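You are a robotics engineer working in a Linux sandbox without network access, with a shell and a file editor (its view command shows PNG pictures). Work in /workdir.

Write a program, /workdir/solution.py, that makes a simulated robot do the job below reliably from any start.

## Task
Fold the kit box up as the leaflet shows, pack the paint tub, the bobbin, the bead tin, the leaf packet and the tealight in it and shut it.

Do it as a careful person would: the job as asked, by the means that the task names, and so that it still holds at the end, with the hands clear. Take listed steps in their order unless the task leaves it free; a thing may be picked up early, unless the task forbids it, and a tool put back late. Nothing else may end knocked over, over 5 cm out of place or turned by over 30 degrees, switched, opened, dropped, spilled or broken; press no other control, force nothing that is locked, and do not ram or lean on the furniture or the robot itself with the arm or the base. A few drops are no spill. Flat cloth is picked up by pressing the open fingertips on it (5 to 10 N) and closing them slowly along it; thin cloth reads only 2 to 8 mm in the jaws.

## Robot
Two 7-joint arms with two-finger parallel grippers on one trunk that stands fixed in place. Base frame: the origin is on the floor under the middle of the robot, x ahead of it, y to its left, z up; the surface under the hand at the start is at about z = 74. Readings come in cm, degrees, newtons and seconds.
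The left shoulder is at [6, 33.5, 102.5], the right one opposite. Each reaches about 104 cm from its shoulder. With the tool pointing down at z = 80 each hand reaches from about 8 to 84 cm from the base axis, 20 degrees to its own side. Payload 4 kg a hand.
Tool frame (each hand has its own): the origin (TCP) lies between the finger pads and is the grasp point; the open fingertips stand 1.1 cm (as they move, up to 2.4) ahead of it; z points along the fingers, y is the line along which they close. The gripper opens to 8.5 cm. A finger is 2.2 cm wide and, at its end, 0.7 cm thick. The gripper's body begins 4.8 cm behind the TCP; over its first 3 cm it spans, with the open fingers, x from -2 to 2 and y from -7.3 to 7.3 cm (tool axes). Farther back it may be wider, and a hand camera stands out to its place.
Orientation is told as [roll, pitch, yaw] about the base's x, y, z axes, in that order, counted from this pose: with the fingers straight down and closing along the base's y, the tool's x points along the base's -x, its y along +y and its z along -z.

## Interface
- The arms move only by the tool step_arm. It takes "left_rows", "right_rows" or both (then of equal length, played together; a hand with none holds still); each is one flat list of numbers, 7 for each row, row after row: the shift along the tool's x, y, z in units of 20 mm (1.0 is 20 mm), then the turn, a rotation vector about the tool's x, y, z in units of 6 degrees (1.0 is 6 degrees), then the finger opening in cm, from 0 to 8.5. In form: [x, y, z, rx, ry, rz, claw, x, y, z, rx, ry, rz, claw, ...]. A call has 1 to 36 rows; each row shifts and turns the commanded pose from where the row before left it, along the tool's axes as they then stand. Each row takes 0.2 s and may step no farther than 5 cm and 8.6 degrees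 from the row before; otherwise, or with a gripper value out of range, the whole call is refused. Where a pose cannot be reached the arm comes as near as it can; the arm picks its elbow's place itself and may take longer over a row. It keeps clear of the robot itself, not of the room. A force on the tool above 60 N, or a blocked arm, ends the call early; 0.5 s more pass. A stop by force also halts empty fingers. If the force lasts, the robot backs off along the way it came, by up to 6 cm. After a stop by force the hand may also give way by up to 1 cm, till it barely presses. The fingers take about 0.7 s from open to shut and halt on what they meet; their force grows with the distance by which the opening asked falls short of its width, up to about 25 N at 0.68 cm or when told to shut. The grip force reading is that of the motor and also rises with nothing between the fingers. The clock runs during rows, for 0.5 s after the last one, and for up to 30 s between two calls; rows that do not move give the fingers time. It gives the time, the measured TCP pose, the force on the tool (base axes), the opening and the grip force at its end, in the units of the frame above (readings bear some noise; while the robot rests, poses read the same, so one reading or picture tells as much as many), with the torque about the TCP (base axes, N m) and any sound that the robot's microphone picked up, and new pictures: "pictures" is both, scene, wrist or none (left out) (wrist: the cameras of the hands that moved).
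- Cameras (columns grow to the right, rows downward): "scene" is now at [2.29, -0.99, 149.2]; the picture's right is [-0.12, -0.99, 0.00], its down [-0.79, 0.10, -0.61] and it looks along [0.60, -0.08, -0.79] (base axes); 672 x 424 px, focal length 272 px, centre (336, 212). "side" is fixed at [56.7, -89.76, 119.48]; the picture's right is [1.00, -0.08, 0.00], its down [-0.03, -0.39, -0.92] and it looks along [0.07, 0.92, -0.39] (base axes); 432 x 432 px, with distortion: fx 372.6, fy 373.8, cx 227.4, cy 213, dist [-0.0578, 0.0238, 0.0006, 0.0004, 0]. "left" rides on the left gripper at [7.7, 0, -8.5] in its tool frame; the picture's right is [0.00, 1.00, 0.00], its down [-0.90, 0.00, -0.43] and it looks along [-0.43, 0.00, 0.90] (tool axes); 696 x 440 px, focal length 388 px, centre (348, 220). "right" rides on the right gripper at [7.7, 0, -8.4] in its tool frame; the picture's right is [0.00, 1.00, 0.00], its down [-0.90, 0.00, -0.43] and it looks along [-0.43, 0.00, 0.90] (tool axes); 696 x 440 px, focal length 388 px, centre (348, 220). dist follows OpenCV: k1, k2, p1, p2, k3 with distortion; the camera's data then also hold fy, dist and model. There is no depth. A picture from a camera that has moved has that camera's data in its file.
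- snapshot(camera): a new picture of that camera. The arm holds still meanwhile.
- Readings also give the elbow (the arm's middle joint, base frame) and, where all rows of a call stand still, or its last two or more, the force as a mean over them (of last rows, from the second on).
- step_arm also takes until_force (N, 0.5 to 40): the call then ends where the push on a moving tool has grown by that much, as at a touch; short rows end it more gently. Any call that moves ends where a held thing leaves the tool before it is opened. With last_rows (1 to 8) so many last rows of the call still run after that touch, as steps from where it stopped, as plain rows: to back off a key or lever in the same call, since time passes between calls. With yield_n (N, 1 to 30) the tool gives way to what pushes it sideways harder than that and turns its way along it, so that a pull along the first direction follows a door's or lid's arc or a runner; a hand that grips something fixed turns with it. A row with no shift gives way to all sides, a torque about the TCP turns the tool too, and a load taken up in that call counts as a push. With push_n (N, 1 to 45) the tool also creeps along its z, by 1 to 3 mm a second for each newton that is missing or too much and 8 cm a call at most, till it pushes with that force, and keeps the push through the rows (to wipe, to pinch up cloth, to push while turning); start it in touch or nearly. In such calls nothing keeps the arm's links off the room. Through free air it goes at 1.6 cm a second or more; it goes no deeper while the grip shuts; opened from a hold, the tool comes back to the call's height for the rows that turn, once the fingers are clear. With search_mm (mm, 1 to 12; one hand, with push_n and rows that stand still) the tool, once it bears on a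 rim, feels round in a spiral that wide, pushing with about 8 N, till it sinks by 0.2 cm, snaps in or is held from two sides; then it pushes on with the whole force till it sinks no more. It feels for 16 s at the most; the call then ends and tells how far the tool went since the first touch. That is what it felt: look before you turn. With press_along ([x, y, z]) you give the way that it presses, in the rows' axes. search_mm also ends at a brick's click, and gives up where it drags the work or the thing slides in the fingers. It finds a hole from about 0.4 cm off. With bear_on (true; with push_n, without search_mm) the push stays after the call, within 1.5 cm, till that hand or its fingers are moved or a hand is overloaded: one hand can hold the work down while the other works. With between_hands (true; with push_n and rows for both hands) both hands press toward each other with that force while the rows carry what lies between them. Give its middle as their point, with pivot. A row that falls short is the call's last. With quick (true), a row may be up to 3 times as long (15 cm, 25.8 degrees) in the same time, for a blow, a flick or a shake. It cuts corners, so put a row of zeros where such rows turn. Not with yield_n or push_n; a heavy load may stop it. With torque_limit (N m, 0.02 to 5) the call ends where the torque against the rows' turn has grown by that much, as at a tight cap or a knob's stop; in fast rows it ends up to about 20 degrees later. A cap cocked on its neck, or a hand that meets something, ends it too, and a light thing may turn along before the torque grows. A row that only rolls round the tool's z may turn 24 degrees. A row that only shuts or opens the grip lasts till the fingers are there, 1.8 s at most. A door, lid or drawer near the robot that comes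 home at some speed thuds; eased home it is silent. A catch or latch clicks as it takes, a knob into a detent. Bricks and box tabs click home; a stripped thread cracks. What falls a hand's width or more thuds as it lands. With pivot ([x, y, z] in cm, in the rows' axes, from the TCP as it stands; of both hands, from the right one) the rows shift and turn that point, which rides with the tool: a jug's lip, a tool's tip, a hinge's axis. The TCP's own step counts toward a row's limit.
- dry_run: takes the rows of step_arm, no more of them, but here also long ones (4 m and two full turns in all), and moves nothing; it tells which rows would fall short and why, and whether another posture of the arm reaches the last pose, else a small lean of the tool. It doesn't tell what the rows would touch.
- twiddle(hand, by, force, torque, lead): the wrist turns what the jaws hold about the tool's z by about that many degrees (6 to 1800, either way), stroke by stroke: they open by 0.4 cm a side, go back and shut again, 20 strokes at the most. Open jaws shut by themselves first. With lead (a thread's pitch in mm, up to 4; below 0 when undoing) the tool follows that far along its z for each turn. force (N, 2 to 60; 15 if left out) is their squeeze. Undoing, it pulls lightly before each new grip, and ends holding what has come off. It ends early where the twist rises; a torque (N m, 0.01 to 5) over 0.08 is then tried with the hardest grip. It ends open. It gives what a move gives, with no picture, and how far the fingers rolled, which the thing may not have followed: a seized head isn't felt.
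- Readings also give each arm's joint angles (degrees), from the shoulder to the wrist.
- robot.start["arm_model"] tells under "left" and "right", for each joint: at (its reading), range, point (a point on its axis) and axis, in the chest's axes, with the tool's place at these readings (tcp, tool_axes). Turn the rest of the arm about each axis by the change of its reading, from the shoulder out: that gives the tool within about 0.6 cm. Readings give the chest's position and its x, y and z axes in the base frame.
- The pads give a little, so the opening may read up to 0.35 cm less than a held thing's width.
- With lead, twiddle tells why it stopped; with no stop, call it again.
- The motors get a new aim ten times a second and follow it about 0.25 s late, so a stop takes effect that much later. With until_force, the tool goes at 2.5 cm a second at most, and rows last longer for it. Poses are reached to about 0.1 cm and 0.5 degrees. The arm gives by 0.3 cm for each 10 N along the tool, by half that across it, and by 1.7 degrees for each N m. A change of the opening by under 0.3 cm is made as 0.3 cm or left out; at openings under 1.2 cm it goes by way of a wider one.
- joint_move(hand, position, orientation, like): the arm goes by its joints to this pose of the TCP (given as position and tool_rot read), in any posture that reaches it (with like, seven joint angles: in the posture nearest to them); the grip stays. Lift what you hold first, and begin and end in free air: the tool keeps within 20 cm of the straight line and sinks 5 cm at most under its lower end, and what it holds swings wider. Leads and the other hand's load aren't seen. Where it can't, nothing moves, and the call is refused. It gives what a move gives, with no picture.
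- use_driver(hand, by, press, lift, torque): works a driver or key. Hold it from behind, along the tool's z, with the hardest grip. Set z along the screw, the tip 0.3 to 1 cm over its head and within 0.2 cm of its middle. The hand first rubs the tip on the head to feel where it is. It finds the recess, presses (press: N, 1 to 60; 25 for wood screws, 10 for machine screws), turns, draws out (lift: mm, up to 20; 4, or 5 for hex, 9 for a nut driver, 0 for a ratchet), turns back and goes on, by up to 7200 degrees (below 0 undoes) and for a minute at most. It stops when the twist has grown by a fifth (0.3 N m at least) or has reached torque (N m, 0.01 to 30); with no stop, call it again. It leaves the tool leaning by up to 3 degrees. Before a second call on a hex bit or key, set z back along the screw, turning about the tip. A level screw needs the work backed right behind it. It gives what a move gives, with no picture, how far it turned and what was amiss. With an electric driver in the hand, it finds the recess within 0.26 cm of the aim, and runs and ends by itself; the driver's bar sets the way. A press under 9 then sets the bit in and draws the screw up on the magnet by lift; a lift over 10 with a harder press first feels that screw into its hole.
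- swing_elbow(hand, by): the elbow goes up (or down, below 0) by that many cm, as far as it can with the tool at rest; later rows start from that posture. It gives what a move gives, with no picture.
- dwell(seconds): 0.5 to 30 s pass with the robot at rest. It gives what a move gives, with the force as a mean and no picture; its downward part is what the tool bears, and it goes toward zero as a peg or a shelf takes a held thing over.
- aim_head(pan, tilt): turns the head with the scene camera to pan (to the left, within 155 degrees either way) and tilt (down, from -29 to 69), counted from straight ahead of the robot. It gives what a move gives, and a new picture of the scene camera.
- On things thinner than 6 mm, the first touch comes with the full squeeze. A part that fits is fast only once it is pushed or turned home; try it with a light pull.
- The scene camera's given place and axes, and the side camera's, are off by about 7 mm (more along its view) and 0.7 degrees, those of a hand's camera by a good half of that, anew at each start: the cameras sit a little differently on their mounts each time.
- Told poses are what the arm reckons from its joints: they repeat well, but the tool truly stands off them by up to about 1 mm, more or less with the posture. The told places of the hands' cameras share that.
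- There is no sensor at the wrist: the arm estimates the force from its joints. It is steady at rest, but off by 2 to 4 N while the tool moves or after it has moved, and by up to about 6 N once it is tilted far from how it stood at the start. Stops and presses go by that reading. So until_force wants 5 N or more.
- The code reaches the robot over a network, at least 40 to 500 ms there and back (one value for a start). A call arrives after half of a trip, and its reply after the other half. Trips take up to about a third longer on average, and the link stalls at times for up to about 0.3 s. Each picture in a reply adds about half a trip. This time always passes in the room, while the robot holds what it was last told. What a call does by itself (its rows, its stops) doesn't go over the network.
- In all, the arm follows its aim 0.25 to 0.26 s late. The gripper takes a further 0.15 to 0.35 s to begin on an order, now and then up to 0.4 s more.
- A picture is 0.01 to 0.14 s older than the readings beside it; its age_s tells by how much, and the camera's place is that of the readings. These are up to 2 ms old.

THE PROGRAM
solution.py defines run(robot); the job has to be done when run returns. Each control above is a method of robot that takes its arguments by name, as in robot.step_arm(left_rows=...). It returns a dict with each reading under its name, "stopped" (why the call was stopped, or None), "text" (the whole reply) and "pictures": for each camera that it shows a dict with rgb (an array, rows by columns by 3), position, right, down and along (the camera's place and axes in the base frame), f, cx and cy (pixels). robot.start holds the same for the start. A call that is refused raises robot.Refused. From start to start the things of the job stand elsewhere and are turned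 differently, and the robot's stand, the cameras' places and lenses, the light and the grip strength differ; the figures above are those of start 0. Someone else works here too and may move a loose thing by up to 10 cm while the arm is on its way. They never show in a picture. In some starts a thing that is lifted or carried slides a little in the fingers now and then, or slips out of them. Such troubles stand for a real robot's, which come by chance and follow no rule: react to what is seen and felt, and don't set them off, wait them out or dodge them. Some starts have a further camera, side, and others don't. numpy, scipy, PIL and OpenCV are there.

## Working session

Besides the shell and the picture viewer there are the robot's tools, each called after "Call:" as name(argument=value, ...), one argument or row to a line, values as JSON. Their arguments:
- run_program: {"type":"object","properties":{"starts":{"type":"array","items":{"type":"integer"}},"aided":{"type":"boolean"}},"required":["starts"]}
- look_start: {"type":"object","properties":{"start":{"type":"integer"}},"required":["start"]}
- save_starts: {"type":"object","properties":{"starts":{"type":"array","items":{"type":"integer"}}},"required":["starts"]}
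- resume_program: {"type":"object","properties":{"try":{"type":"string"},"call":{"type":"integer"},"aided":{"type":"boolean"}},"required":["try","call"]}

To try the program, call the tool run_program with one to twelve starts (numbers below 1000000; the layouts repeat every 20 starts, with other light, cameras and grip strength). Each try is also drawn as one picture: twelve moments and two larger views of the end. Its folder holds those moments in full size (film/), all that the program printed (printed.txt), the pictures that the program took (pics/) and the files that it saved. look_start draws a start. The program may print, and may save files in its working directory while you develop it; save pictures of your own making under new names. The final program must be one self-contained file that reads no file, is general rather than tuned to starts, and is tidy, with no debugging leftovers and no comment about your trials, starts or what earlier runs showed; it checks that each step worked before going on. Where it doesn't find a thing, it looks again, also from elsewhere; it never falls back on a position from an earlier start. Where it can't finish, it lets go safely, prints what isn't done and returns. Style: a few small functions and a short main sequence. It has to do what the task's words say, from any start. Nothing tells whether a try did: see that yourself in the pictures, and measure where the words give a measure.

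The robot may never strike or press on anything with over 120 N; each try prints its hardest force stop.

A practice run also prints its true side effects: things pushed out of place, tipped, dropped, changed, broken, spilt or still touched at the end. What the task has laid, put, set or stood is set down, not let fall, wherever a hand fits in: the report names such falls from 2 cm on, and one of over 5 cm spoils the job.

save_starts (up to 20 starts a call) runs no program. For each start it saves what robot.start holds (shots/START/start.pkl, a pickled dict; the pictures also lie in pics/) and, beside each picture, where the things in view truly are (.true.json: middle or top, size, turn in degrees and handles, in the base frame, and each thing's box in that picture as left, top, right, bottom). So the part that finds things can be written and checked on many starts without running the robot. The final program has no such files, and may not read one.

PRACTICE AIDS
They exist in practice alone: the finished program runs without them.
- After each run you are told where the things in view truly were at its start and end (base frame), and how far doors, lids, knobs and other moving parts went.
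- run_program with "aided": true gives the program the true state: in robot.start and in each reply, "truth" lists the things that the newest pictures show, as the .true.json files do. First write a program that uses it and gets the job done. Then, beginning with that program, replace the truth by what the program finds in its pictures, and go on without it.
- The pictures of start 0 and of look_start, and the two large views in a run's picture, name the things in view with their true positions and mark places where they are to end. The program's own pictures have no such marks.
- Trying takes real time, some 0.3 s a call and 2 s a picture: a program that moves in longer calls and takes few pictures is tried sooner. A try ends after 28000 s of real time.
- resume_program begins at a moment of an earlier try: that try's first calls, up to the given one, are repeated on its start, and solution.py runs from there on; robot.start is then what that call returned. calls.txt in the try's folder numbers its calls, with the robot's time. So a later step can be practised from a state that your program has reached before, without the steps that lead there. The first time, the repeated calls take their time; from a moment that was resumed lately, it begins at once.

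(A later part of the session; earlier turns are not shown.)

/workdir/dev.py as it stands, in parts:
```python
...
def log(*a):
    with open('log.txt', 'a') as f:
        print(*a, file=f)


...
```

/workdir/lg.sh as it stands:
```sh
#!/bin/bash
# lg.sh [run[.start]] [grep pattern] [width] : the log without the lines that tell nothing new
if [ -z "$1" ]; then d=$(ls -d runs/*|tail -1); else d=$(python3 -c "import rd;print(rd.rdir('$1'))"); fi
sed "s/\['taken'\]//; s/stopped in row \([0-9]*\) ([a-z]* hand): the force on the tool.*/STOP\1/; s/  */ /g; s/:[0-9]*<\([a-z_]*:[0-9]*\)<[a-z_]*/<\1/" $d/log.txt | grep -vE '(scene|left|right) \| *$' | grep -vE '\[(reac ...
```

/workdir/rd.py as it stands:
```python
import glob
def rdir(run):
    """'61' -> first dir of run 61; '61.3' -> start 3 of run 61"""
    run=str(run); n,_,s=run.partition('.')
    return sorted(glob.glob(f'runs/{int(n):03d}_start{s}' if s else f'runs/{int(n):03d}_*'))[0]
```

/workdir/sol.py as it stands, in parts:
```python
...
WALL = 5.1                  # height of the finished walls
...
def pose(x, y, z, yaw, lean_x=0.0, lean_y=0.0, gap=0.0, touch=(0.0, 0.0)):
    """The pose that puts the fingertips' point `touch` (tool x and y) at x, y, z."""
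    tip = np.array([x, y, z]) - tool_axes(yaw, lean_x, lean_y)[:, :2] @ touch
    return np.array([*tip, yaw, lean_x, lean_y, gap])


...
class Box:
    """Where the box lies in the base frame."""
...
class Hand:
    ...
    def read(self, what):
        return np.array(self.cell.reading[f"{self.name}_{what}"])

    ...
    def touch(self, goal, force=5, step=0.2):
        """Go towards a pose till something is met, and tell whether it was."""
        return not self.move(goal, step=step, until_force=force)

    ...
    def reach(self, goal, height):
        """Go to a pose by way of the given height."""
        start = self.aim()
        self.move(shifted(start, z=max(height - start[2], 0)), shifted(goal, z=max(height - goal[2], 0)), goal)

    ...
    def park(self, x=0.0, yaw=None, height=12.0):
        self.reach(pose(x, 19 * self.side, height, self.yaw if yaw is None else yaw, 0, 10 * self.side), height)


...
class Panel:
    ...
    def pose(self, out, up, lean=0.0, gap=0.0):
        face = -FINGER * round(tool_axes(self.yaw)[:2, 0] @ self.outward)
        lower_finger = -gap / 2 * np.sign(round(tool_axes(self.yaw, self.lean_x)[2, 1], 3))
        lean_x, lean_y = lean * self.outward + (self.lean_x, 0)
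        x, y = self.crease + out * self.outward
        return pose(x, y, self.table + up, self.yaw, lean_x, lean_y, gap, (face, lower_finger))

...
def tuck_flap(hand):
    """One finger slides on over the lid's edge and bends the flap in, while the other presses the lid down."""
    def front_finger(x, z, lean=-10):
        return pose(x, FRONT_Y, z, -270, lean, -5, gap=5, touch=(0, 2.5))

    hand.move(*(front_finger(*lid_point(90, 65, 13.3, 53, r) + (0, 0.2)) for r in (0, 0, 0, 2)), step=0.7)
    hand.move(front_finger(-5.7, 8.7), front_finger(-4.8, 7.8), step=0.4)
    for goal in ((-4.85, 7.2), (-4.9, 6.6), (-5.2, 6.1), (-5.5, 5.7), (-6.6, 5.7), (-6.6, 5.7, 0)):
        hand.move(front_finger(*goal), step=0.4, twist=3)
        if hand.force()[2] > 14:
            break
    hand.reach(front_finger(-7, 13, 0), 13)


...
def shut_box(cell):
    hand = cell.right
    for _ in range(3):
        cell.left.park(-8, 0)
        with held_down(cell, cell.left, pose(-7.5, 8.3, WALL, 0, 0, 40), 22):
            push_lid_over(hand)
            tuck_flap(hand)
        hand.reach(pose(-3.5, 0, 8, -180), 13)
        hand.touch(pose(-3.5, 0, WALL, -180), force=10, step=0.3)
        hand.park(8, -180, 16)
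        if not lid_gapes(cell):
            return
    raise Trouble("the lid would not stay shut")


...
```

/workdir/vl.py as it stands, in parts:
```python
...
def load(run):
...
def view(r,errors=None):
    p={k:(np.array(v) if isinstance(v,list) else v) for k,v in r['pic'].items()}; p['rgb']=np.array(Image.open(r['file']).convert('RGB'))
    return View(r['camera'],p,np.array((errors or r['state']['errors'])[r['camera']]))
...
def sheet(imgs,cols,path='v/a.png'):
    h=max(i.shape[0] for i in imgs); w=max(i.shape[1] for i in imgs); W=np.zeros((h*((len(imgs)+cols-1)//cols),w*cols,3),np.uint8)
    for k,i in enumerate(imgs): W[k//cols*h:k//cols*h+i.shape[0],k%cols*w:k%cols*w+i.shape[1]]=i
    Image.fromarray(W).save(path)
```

View /workdir/v/a.png

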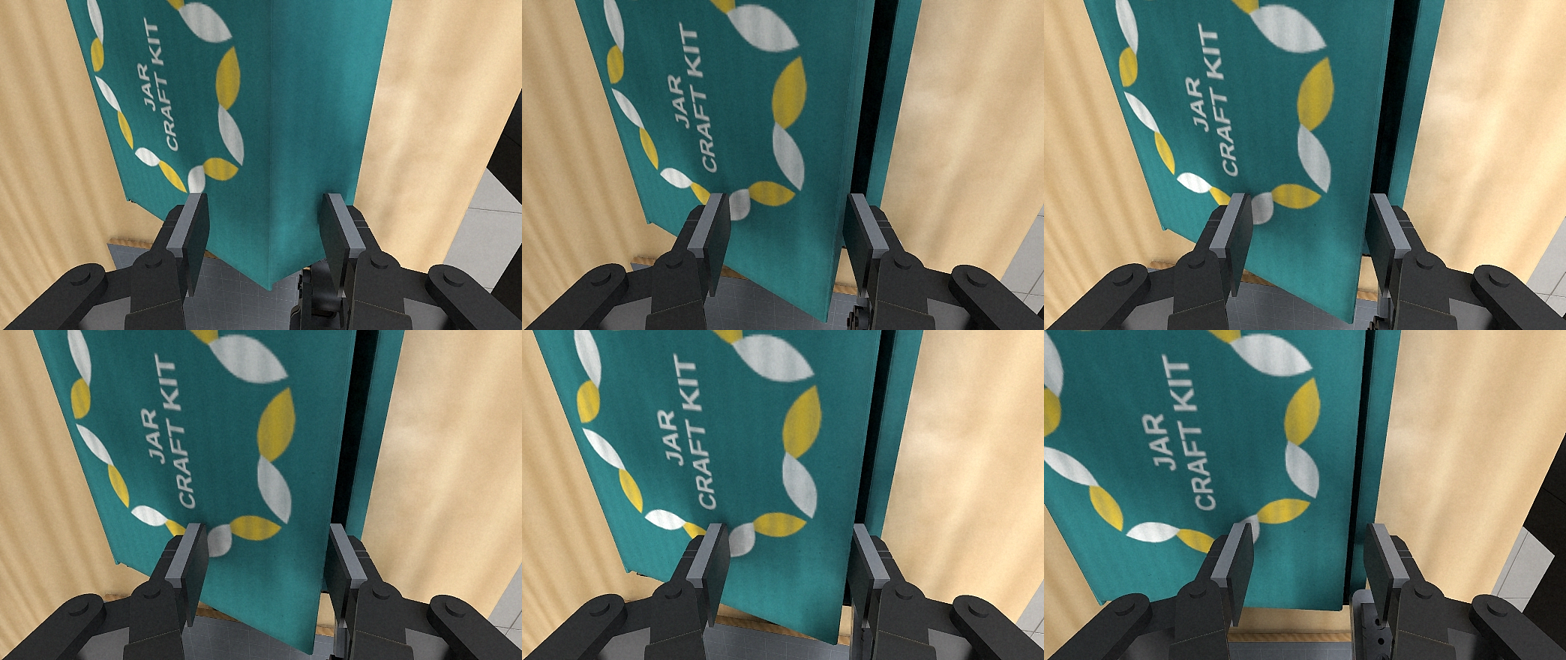

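```bash
cd /workdir && cat > x/p9.py <<'E'

_tuck, _offs = tuck_flap, [OFFS]
def tuck_flap(hand):
    cell = hand.cell; b = cell.box
    dx = _offs.pop(0) if _offs else 0
    cell.box = Box(b.x + dx, b.y, b.yaw, b.table); log('OFFSET', dx)
    _tuck(hand)
    cell.box = b
TEST = [shut_box]
E
sed 's/OFFS\]/-1.1, -0.5]/' x/p9.py > x/t.py; ./mkd.py from=76.22:shut_box test=x/t.py
```

```text
resume 076_start22 call 374
```

Call:
resume_program(
  try="076_start22",
  call=374,
  aided=true,
)

```text
start 22: the program ran to its end; ended at 912 s after 68 calls; force stops 0; side effects: none; picture: runs/078_start22/film.png
truly, at the start (base frame, cm): kit box middle [47.5, -18.0, 74.1], turned -90.0 degrees; paint tub middle [56.0, 16.0, 76.4], turned -90.0 degrees; kit box inside top [47.7, -18.0, 74.3], turned -90.0 degrees; bobbin middle [56.0, 6.0, 76.1], turned -90.0 degrees; bead tin middle [48.5, 11.0, 76.0], turned -90.0 degrees; leaf packet middle [41.0, 16.0, 75.9], turned -90.0 degrees; tealight middle [41.0, 5.5, 76.4], turned -90.0 degrees; kit box back wall middle [57.2, -18.0, 74.1], turned to -0.0 degrees (shut 90.0, open 0.0); kit box left side middle [47.5, -5.9, 74.1], turned to 0.0 degrees (shut 90.0, open 0.0); kit box left back ear middle [57.1, -5.9, 74.1], turned to 0.0 degrees (shut 90.0, open 0.0); kit box right side middle [47.5, -30.1, 74.1], turned to 0.0 degrees (shut 90.0, open 0.0); kit box front wall middle [37.9, -18.0, 74.1], turned to -0.0 degrees (shut 90.0, open 0.0); kit box right back ear middle [57.1, -30.1, 74.1], turned to 0.0 degrees (shut 90.0, open 0.0); kit box lid middle [66.3, -18.0, 74.1], turned to 0.0 degrees (shut 90.0, open 0.0); kit box wall top middle [35.1, -18.0, 74.1], turned to -0.0 degrees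 (shut 90.0, open 0.0); goods work board middle [48.5, 11.0, 74.4], turned -90.0 degrees
truly, at the end (base frame, cm): kit box middle [47.3, -19.6, 74.1], turned -88.0 degrees; paint tub middle [45.6, -13.4, 75.8], turned -88.0 degrees; kit box inside top [47.5, -19.6, 74.3], turned -88.0 degrees; bobbin middle [50.7, -22.1, 75.5], turned -88.0 degrees; bead tin middle [50.0, -15.8, 75.4], turned -88.0 degrees; leaf packet middle [45.3, -19.6, 75.3], turned -178.0 degrees; tealight middle [46.8, -25.7, 75.8], turned -88.0 degrees; kit box left lid wing middle [47.4, -10.4, 77.2], turned to 87.8 degrees (shut 90.0, open 0.0); kit box left side middle [46.9, -10.0, 76.6], turned to 89.3 degrees (shut 90.0, open 0.0); kit box wall top middle [40.5, -19.9, 79.1], turned to 89.7 degrees (shut 90.0, open 0.0); kit box lid middle [48.0, -19.6, 79.0], turned to 92.8 degrees (shut 90.0, open 0.0); kit box right lid wing middle [48.1, -28.9, 77.2], turned to 88.2 degrees (shut 90.0, open 0.0); kit box lid flap middle [41.3, -19.9, 77.0], turned to 86.4 degrees (shut 90.0, open 0.0); kit box right side middle [47.7, -29.3, 76.6], turned to 89.3 degrees (shut 90.0, open 0.0); kit box inner wall middle [40.8, -19.9, 76.6], turned to 89.9 degrees (shut 90.0, open 0.0); kit box right back ear middle [54.4, -26.3, 76.6], turned to 89.4 degrees (shut 90.0, open 0.0)
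truly, parts that move: kit box back wall turns from 90 (shut) to 0 (open) degrees: -0 at the start, -0 to 47.5 on the way, 47.5 at the end; kit box left side turns from 90 (shut) to 0 (open) degrees: 0 at the start, 0 to 89.3 on the way, 89.3 at the end; kit box left back ear turns from 90 (shut) to 0 (open) degrees: 0 at the start, 0 to 90.1 on the way, 89.4 at the end; kit box right side turns from 90 (shut) to 0 (open) degrees: 0 at the start, 0 to 89.3 on the way, 89.3 at the end; kit box front wall turns from 90 (shut) to 0 (open) degrees: -0 at the start, -0 to 90.5 on the way, 89.4 at the end; kit box right back ear turns from 90 (shut) to 0 (open) degrees: 0 at the start, 0 to 89.4 on the way, 89.4 at the end; kit box lid turns from 90 (shut) to 0 (open) degrees: 0 at the start, -0.6 to 92.8 on the way, 92.8 at the end; kit box wall top turns from 90 (shut) to 0 (open) degrees: -0 at the start, -0 to 89.9 on the way, 89.7 at the end
```

```bash
cd /workdir && ./lg.sh "" . 150
```

```text
==== shut_box (after call 374) 
#375 768s [reach<park:212] L(-7.92,19.12,11.92) F(-1,-1,0) | LS=89 RS=89 LBE=88 RBE=88 FW=90 WT=83 IW=96 RW=89 box(-0.02,-0.01) y-0.0 
#377 0s [track<locate:352] left | LFE=90 
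#379 771s [reach<held_down:417] L(-7.58,8.21,6.15) F(-1,-1,0) | box(-0.01,-0.02) y-0.1 
#380 774s [press<held_down:418] L(-7.40,8.30,5.31) e(0.2,-0.2,-0.6) F(-3,1,21) | LFE=91 FW=90 
#381 0s [track<held_down:419] scene | box(0.09,-0.02) y-0.1 
#384 778s [reach<push_lid_over:935] R(25.31,-13.88,4.85) F(2,0,0) o(-3,2,23) | WT=84 IW=95 FL=56 box(0.10,0.01) y0.0 
#385 780s [push_lid_over:936<shut_box:970] R(25.30,0.03,4.83) F(2,1,1) o(-3,1,22) | LW=88 
#386 788s [push_lid_over:937<shut_box:970] R(4.66,0.90,15.76) e(6.1,-3.6,4.7) F(4,-1,1) o(-3,1,22) | LID=19 box(-0.00,-0.09) y0.0 
#387 792s [push_lid_over:937<shut_box:970] R(-1.57,4.31,10.89) e(-0.1,-0.2,-0.1) F(3,-0,2) o(-3,1,22) | LBE=90 LID=60 
#388 795s [push_lid_over:939<shut_box:970] R(-1.60,4.34,10.98) F(0,-0,2) o(-3,1,22) | LID=58 
OFFSET -1.1
#389 798s [tuck_flap<tuck_flap:1147] R(-4.21,4.50,10.50) F(4,0,1) g5.08 f0.4 o(-3,1,22) | IW=94 LID=60 FL=58 box(1.10,-0.09) y0.0 
#390 800s [tuck_flap<tuck_flap:1147] R(-2.34,4.49,8.31) F(-1,3,3) g5.08 f1.3 o(-3,1,22) | LID=72 FL=84 box(1.20,-0.09) y0.0 
#391 802s [tuck_flap<tuck_flap:1147] R(-2.43,4.47,7.72) F(-1,0,4) g5.11 f3.2 o(-3,1,22) | LID=75 
#392 804s [tuck_flap<tuck_flap:1147] R(-2.44,4.49,7.42) e(-0.0,0.0,0.4) F(-3,1,9) g5.11 f2.5 o(-3,0,22) | WT=86 LID=77 
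#393 805s [tuck_flap<tuck_flap:1147] R(-2.48,4.48,7.34) e(0.2,-0.0,0.8) F(-2,-0,17) g5.24 f6.3 o(-3,0,22) | LFE=90 FW=90 WT=89 IW=91 FL=83 
#394 806s [reach<tuck_flap:953] R(-2.73,4.44,12.07) e(1.4,-0.1,-1.0) F(1,0,-0) g5.0 o(-3,0,21) | LBE=89 LID=60 FL=62 stopped in row 3 (right hand): th
#395 807s [reach<tuck_flap:953] R(-4.43,4.54,13.05) F(3,1,1) g5.0 o(-3,1,22) | FL=57 
#396 809s [release<held_down:426] L(-7.53,8.45,10.20) e(-0.0,0.1,-1.0) F(-2,-0,1) | LID=62 box(0.10,-0.09) y0.0 
#398 815s [reach:197<shut_box:972] R(-3.57,-0.07,7.90) F(0,0,1) o(0,-2,-0) | LID=41 box(1.80,-0.89) y2.0 
#399 818s [touch:189<shut_box:973] R(-3.45,0.09,5.09) F(1,1,3) | RBE=89 BW=48 
#406 0s [lid_gapes:960<shut_box:975] left | box(0.07,-0.04) y-0.2 
#412 846s [reach<held_down:417] L(-7.61,8.24,6.12) F(-2,-1,1) | box(0.07,-0.03) y-0.2 
#413 848s [press<held_down:418] L(-7.32,8.36,5.25) e(0.3,-0.1,-0.7) F(-3,2,22) | LFE=91 FW=90 
#417 853s [reach<push_lid_over:935] R(25.27,-13.98,4.87) F(2,1,1) o(-2,2,22) | box(0.08,0.02) y-0.1 
#418 855s [push_lid_over:936<shut_box:970] R(25.37,-0.02,4.75) F(0,-0,1) o(-2,2,21) | 
#419 864s [push_lid_over:937<shut_box:970] R(5.54,0.71,16.05) e(7.1,-3.5,5.0) F(2,-1,1) o(-2,2,22) | LID=50 
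#420 867s [push_lid_over:937<shut_box:970] R(-1.45,4.45,11.01) F(1,1,3) o(-2,2,22) | LID=66 
#421 871s [push_lid_over:939<shut_box:970] R(-1.48,4.44,11.05) F(2,0,1) o(-2,2,22) | LID=65 
OFFSET -0.5
#422 873s [tuck_flap<tuck_flap:1147] R(-4.24,4.49,10.59) F(3,0,1) g5.0 o(-2,2,22) | LID=66 box(0.58,0.00) y-0.1 
#423 876s [tuck_flap<tuck_flap:1147] R(-2.41,4.47,8.27) F(-3,1,4) g5.08 f1.8 o(-2,1,21) | LID=72 FL=95 
#424 877s [tuck_flap<tuck_flap:1147] R(-2.47,4.50,7.74) F(-3,1,7) g5.17 f2.6 o(-2,1,21) | LID=74 FL=97 
#425 878s [tuck_flap<tuck_flap:1147] R(-2.60,4.49,7.16) F(-4,1,4) g5.11 f2.8 o(-2,1,21) | LID=78 
#426 879s [tuck_flap<tuck_flap:1147] R(-2.82,4.49,6.57) F(-3,-1,5) g5.08 f1.9 o(-2,1,21) | LID=81 FL=94 
#427 881s [tuck_flap<tuck_flap:1147] R(-2.89,4.51,6.20) F(1,1,0) g5.04 f0.9 o(-3,2,22) | LFE=90 LID=84 stopped in row 2 (right hand): the held thing l
#428 882s [tuck_flap<tuck_flap:1147] R(-2.97,4.47,6.23) F(2,2,2) g5.04 f0.7 o(-3,1,22) | 
#429 883s [tuck_flap<tuck_flap:1147] R(-4.15,4.45,6.14) F(4,2,2) g5.04 f0.8 o(-3,1,22) | LID=85 FL=92 
#430 885s [tuck_flap<tuck_flap:1147] R(-4.18,4.45,5.72) F(-0,0,4) g5.0 o(-3,1,22) | WT=90 LID=90 FL=89 
#432 888s [release<held_down:426] L(-7.53,8.54,10.20) e(-0.1,0.2,-1.0) F(-2,-1,2) | FW=89 box(0.08,0.02) y-0.1 
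#435 896s [touch:189<shut_box:973] R(-3.47,0.04,5.12) F(1,2,3) | LID=93 FL=86 
#442 0s [lid_gapes:960<shut_box:975] left | box(0.02,0.06) y-0.2 
==== done (after call 442) LS=89 RS=89 LBE=89 RBE=89 FW=89 WT=90 IW=91 RW=89 LFE=90 FL=86 LW=88 LID=93 BW=48
runs/078_start22 442 911.5 s snapshot 14:34:49
```

```bash
cd /workdir && python3 - <<'E'
s=open('sol.py').read()
s=s.replace("(-6.6, 5.7), (-6.6, 5.7, 0)):","(-6.6, 5.7), (-6.6, 5.7, 7)):")
s=s.replace("""    hand.reach(front_finger(-7, 13, 0), 13)
""","""    hand.reach(front_finger(-8, 15, 0), 15)
""")
s=s.replace("""        hand.reach(pose(-3.5, 0, 8, -180), 13)
        hand.touch(pose(-3.5, 0, WALL, -180), force=10, step=0.3)
        hand.park(8, -180, 16)
        if not lid_gapes""","""        hand.park(-6, -180, 16)
        if not lid_gapes""")
open('sol.py','w').write(s)
E
./lg.sh 76.26 . 170 | sed -n '/pack_goods (after/,$p'; cat x/v6.py; python3 x/v6.py 76.23 76.35 76.26 76.36 71.10
python3 - <<'E'
from vl import *
R=[r for r in load('76.26') if r['camera']=='left' and 'pack_goods' in ' '.join(r['chain'])]
print([(r['call'],r['chain'][0]) for r in R])
sheet([view(r).rgb for r in (R[1],R[-5],R[-4],R[-3])],2)
E
```

```text
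==== pack_goods (after call 282) RS=89 RFE=90 RBE=88 LS=88 LFE=90 LBE=89 FW=90 WT=82 IW=98 BW=36 FL=57 RW=90 LW=89
#283 702s [reach<park:212] R(7.92,-18.95,16.06) F(-1,3,1) | box(0.17,0.06) y-0.0 
#288 706s [reach<find_good:820] L(-4.05,28.00,22.02) F(-1,2,-1) | LID=-1 
#299 717s [carry:888<pack_goods:910] L(11.15,35.25,5.32) F(2,1,1) g5.85 | 
#300 719s [touch<carry:889] L(11.17,35.24,2.32) F(1,1,1) g5.85 | 
#301 721s [grip<clasp:866] L(11.19,35.23,1.98) F(1,0,3) g3.59 f17.4 | 
#302 723s [carry:893<pack_goods:910] L(11.09,35.30,7.30) F(1,2,0) g3.59 f17.3 | 
#303 726s [carry:893<pack_goods:910] L(-1.25,17.02,7.41) F(1,1,1) g3.59 f17.1 | 
#304 728s [carry:893<pack_goods:910] L(-1.40,6.21,7.38) F(1,2,1) g3.59 f17.0 | 
#305 732s [touch<carry:896] L(-1.21,6.09,1.40) F(0,2,3) g3.59 f17.6 | 
#306 733s [grip<carry:897] L(-1.22,6.18,1.30) F(0,2,1) g4.17 | 
#307 735s [pack_goods:911] L(-1.35,6.16,10.96) F(-0,1,2) g4.17 | 
#312 743s [carry:888<pack_goods:910] L(10.60,25.33,4.29) F(-1,3,2) g6.28 | 
#313 745s [touch<carry:889] L(10.58,25.31,1.84) F(-1,2,-0) g6.28 | 
#314 747s [grip<clasp:866] L(10.77,25.33,1.49) F(-1,2,1) g3.98 f18.4 | 
#315 749s [carry:893<pack_goods:910] L(10.47,25.34,6.92) F(1,2,0) g3.98 f17.5 | 
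#316 750s [carry:893<pack_goods:910] L(5.83,19.96,6.91) e(2.5,3.0,-0.0) F(0,2,1) g3.71 | stopped in row 5 (left hand): the held thing left the tool; 
#317 752s [carry:893<pack_goods:910] L(3.30,16.98,6.97) F(-0,2,2) g3.71 | box(0.17,-0.04) y-0.0 
#318 753s [pack_goods:911] L(3.33,16.99,10.98) F(-0,1,1) g3.71 | 
TROUBLE the bobbin is not to be seen
#334 777s [let_go:990] L(-11.95,17.92,22.06) F(-0,1,0) | 
#335 778s [let_go:990] R(7.96,-18.95,17.94) F(0,2,-1) | 
==== trouble (after call 335) RS=89 RFE=90 RBE=88 LS=88 LFE=90 LBE=89 FW=90 WT=82 IW=98 BW=36 LID=-1 FL=57 RW=90 LW=89
runs/076_start26 335 778.2 s step_arm 14:36:16
import sys,json; sys.path.insert(0,'.')
import rd,numpy as np
for run in sys.argv[1:]:
    last={}; print(run)
    for l in open(rd.rdir(run)+'/views.jsonl'):
        r=json.loads(l)
        for t in r['truth']:
            if 'centre' in t and 'now' not in t and t['name']!='kit box':
                c=np.array(t['centre']); n=t['name']
                if n in last and np.abs(c-last[n]).max()>0.4: print('  ',r['call'],r['chain'][-2:],n,last[n],'->',c,t.get('yaw'),t.get('tilt'))
                last[n]=c
76.23
   317 ['find_good:821', 'pack_goods:912'] paint tub [62.2 27.1 76.4] -> [44.4 -2.  75.8] -88.0 0
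   328 ['find_good:821', 'pack_goods:912'] bobbin [62.6 17.1 76.1] -> [55.3 13.4 76.1] -79.0 0
   341 ['find_good:821', 'pack_goods:912'] bobbin [55.3 13.4 76.1] -> [ 48.8 -11.   75.5] -79.0 0
   354 ['find_good:821', 'pack_goods:912'] bead tin [54.9 21.9 76. ] -> [48.8 -4.5 75.4] -88.0 0
   369 ['find_good:821', 'pack_goods:912'] leaf packet [47.3 26.6 75.9] -> [43.8 -8.2 75.3] -1.0 0
   382 ['find_good:821', 'pack_goods:912'] tealight [47.6 16.1 76.4] -> [ 44.7 -14.5  75.8] -88.0 0
76.35
   308 ['find_good:821', 'pack_goods:912'] paint tub [61.  11.  76.4] -> [ 44.4 -17.9  75.8] -90.0 0
   321 ['find_good:821', 'pack_goods:912'] bobbin [61.   1.  76.1] -> [ 48.8 -26.9  75.5] -90.0 0
   330 ['find_good:821', 'pack_goods:912'] bead tin [53.5  6.  76. ] -> [58.   0.2 76. ] -86.0 0
   343 ['find_good:821', 'pack_goods:912'] bead tin [58.   0.2 76. ] -> [ 48.7 -20.5  75.4] -86.0 0
   356 ['find_good:821', 'pack_goods:912'] leaf packet [46.  11.  75.9] -> [ 43.7 -24.   75.3] -1.0 0
   369 ['find_good:821', 'pack_goods:912'] tealight [46.   0.5 76.4] -> [ 44.7 -30.1  75.8] -90.0 0
76.26
   308 ['find_good:821', 'pack_goods:912'] paint tub [56.4  6.3 76.4] -> [ 44.1 -22.9  75.8] -94.0 0
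   319 ['find_good:821', 'pack_goods:912'] bobbin [55.8 -3.7 76.1] -> [ 50.2 -17.1  76. ] -90.0 90
76.36
   308 ['find_good:821', 'pack_goods:912'] paint tub [56.  16.  76.4] -> [ 44.1 -12.3  75.8] -90.0 0
   311 ['carry:881', 'pack_goods:910'] bobbin [56.   6.  76.1] -> [55.5  7.1 76.1] -90.0 0
   315 ['find_good:821', 'pack_goods:912'] bobbin [55.5  7.1 76.1] -> [53.6 11.2 76.1] -90.0 0
   328 ['find_good:821', 'pack_goods:912'] bobbin [53.6 11.2 76.1] -> [ 48.9 -20.9  75.5] -97.0 0
   341 ['find_good:821', 'pack_goods:912'] bead tin [48.5 11.  76. ] -> [ 48.6 -14.7  75.4] -96.0 0
   356 ['find_good:821', 'pack_goods:912'] leaf packet [41.  16.  75.9] -> [ 43.8 -18.4  75.3] -180.0 0
   371 ['find_good:821', 'pack_goods:912'] tealight [41.   5.5 76.4] -> [ 44.9 -24.6  75.8] -90.0 0
71.10
   297 ['find_good:815', 'pack_goods:870'] paint tub [61.6  6.5 76.4] -> [ 44.7 -22.4  75.8] -89.0 0
   312 ['find_good:815', 'pack_goods:870'] bobbin [61.7 -3.5 76.1] -> [ 49.  -31.2  75.5] -90.0 0
   330 ['find_good:815', 'pack_goods:870'] bead tin [54.1  1.4 76. ] -> [ 48.9 -24.9  75.4] -90.0 0
   338 ['carry:850', 'pack_goods:873'] leaf packet [46.6  6.4 75.9] -> [48.6  1.5 75.9] -90.0 0
   353 ['find_good:815', 'pack_goods:870'] leaf packet [48.6  1.5 75.9] -> [ 44.  -28.6  75.3] 0.0 0
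   371 ['find_good:815', 'pack_goods:870'] tealight [46.7 -4.1 76.4] -> [ 45.1 -34.6  75.8] -90.0 0
   399 ['lid_angle', 'shut_box'] bobbin [ 49.1 -31.3  75.5] -> [ 49.5 -30.9  75.5] -88.0 0
   399 ['lid_angle', 'shut_box'] tealight [ 45.2 -34.7  75.8] -> [ 45.7 -34.3  75.8] -88.0 0
[(284, 'find_good:821'), (286, 'find_good:821'), (289, 'find_good:821'), (291, 'find_good:821'), (293, 'find_good:821'), (295, 'find_good:821'), (298, 'carry:881'), (308, 'find_good:821'), (311, 'carry:881'), (319, 'find_good:821'), (322, 'find_good:821'), (325, 'find_good:821'), (328, 'find_good:821'), (331, 'find_good:821')]
```

View /workdir/v/a.png

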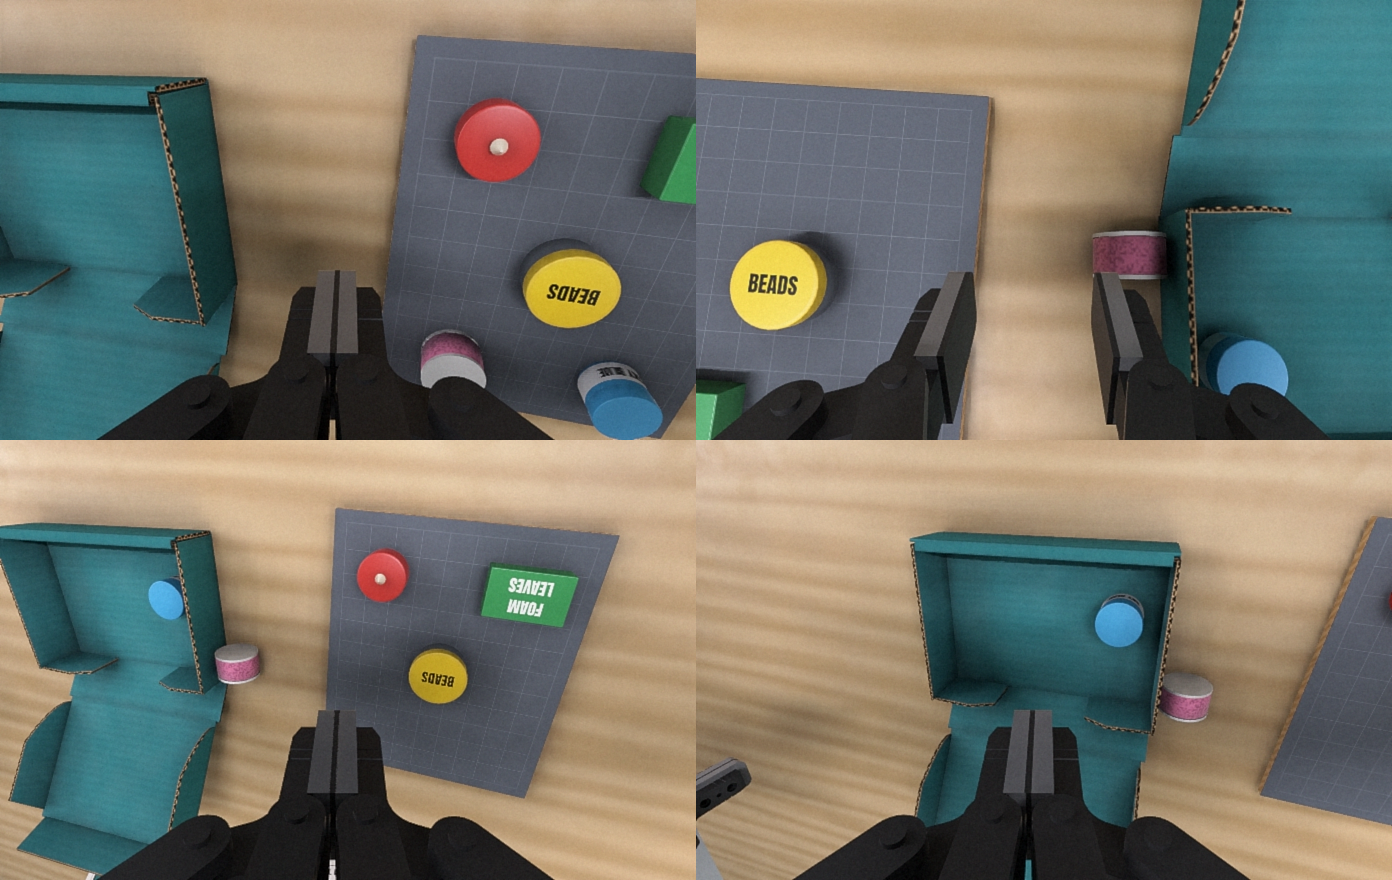

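```bash
cd /workdir && cat x/v8.py; python3 - <<'E'
from vl import *
ims=[]
for run in ('76.23','76.36','76.38'):
  R=[r for r in load(run) if r['camera']=='left' and 'carry' in r['chain'][0]]
  for r in R[:6]:
    v=view(r); ims.append(v.rgb[60:330,200:500])
sheet(ims,6)
E
```

```text
import sys; sys.path.insert(0,'.')
from vl import *
from collections import Counter
C=Counter()
for run in sys.argv[1:]:
    T={}
    for r in load(run):
        T.update({t['name']:t for t in r['truth']})
        if not any(c.startswith(('find_good','carry','sight','pack')) for c in r['chain']): continue
        c=cell_of(r); v=view(r); vis={t['name'] for t in r['truth']}
        for g in GOODS:
            s=spot_good(c,g,[v]); t=c.box.local(T[g.name]['centre']); inb=in_box(Spot(*t[:2],0,0))
            e=np.hypot(s.x-t[0],s.y-t[1]) if s else None
            k='none' if s is None else 'ok' if e<0.7 else 'rough' if e<1.5 else 'BAD'
            C[g.name,r['camera'],'in' if inb else 'out',k]+=1
            if k=='BAD' and g.name in vis or k=='BAD' and e>3: print(run,r['call'],r['camera'],g.name,np.array(s),t)
for g in GOODS:
    print(g.name,{cam+'-'+w:[C[g.name,cam,w,k] for k in('ok','rough','BAD','none')] for cam in('left','scene') for w in('in','out')})
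```

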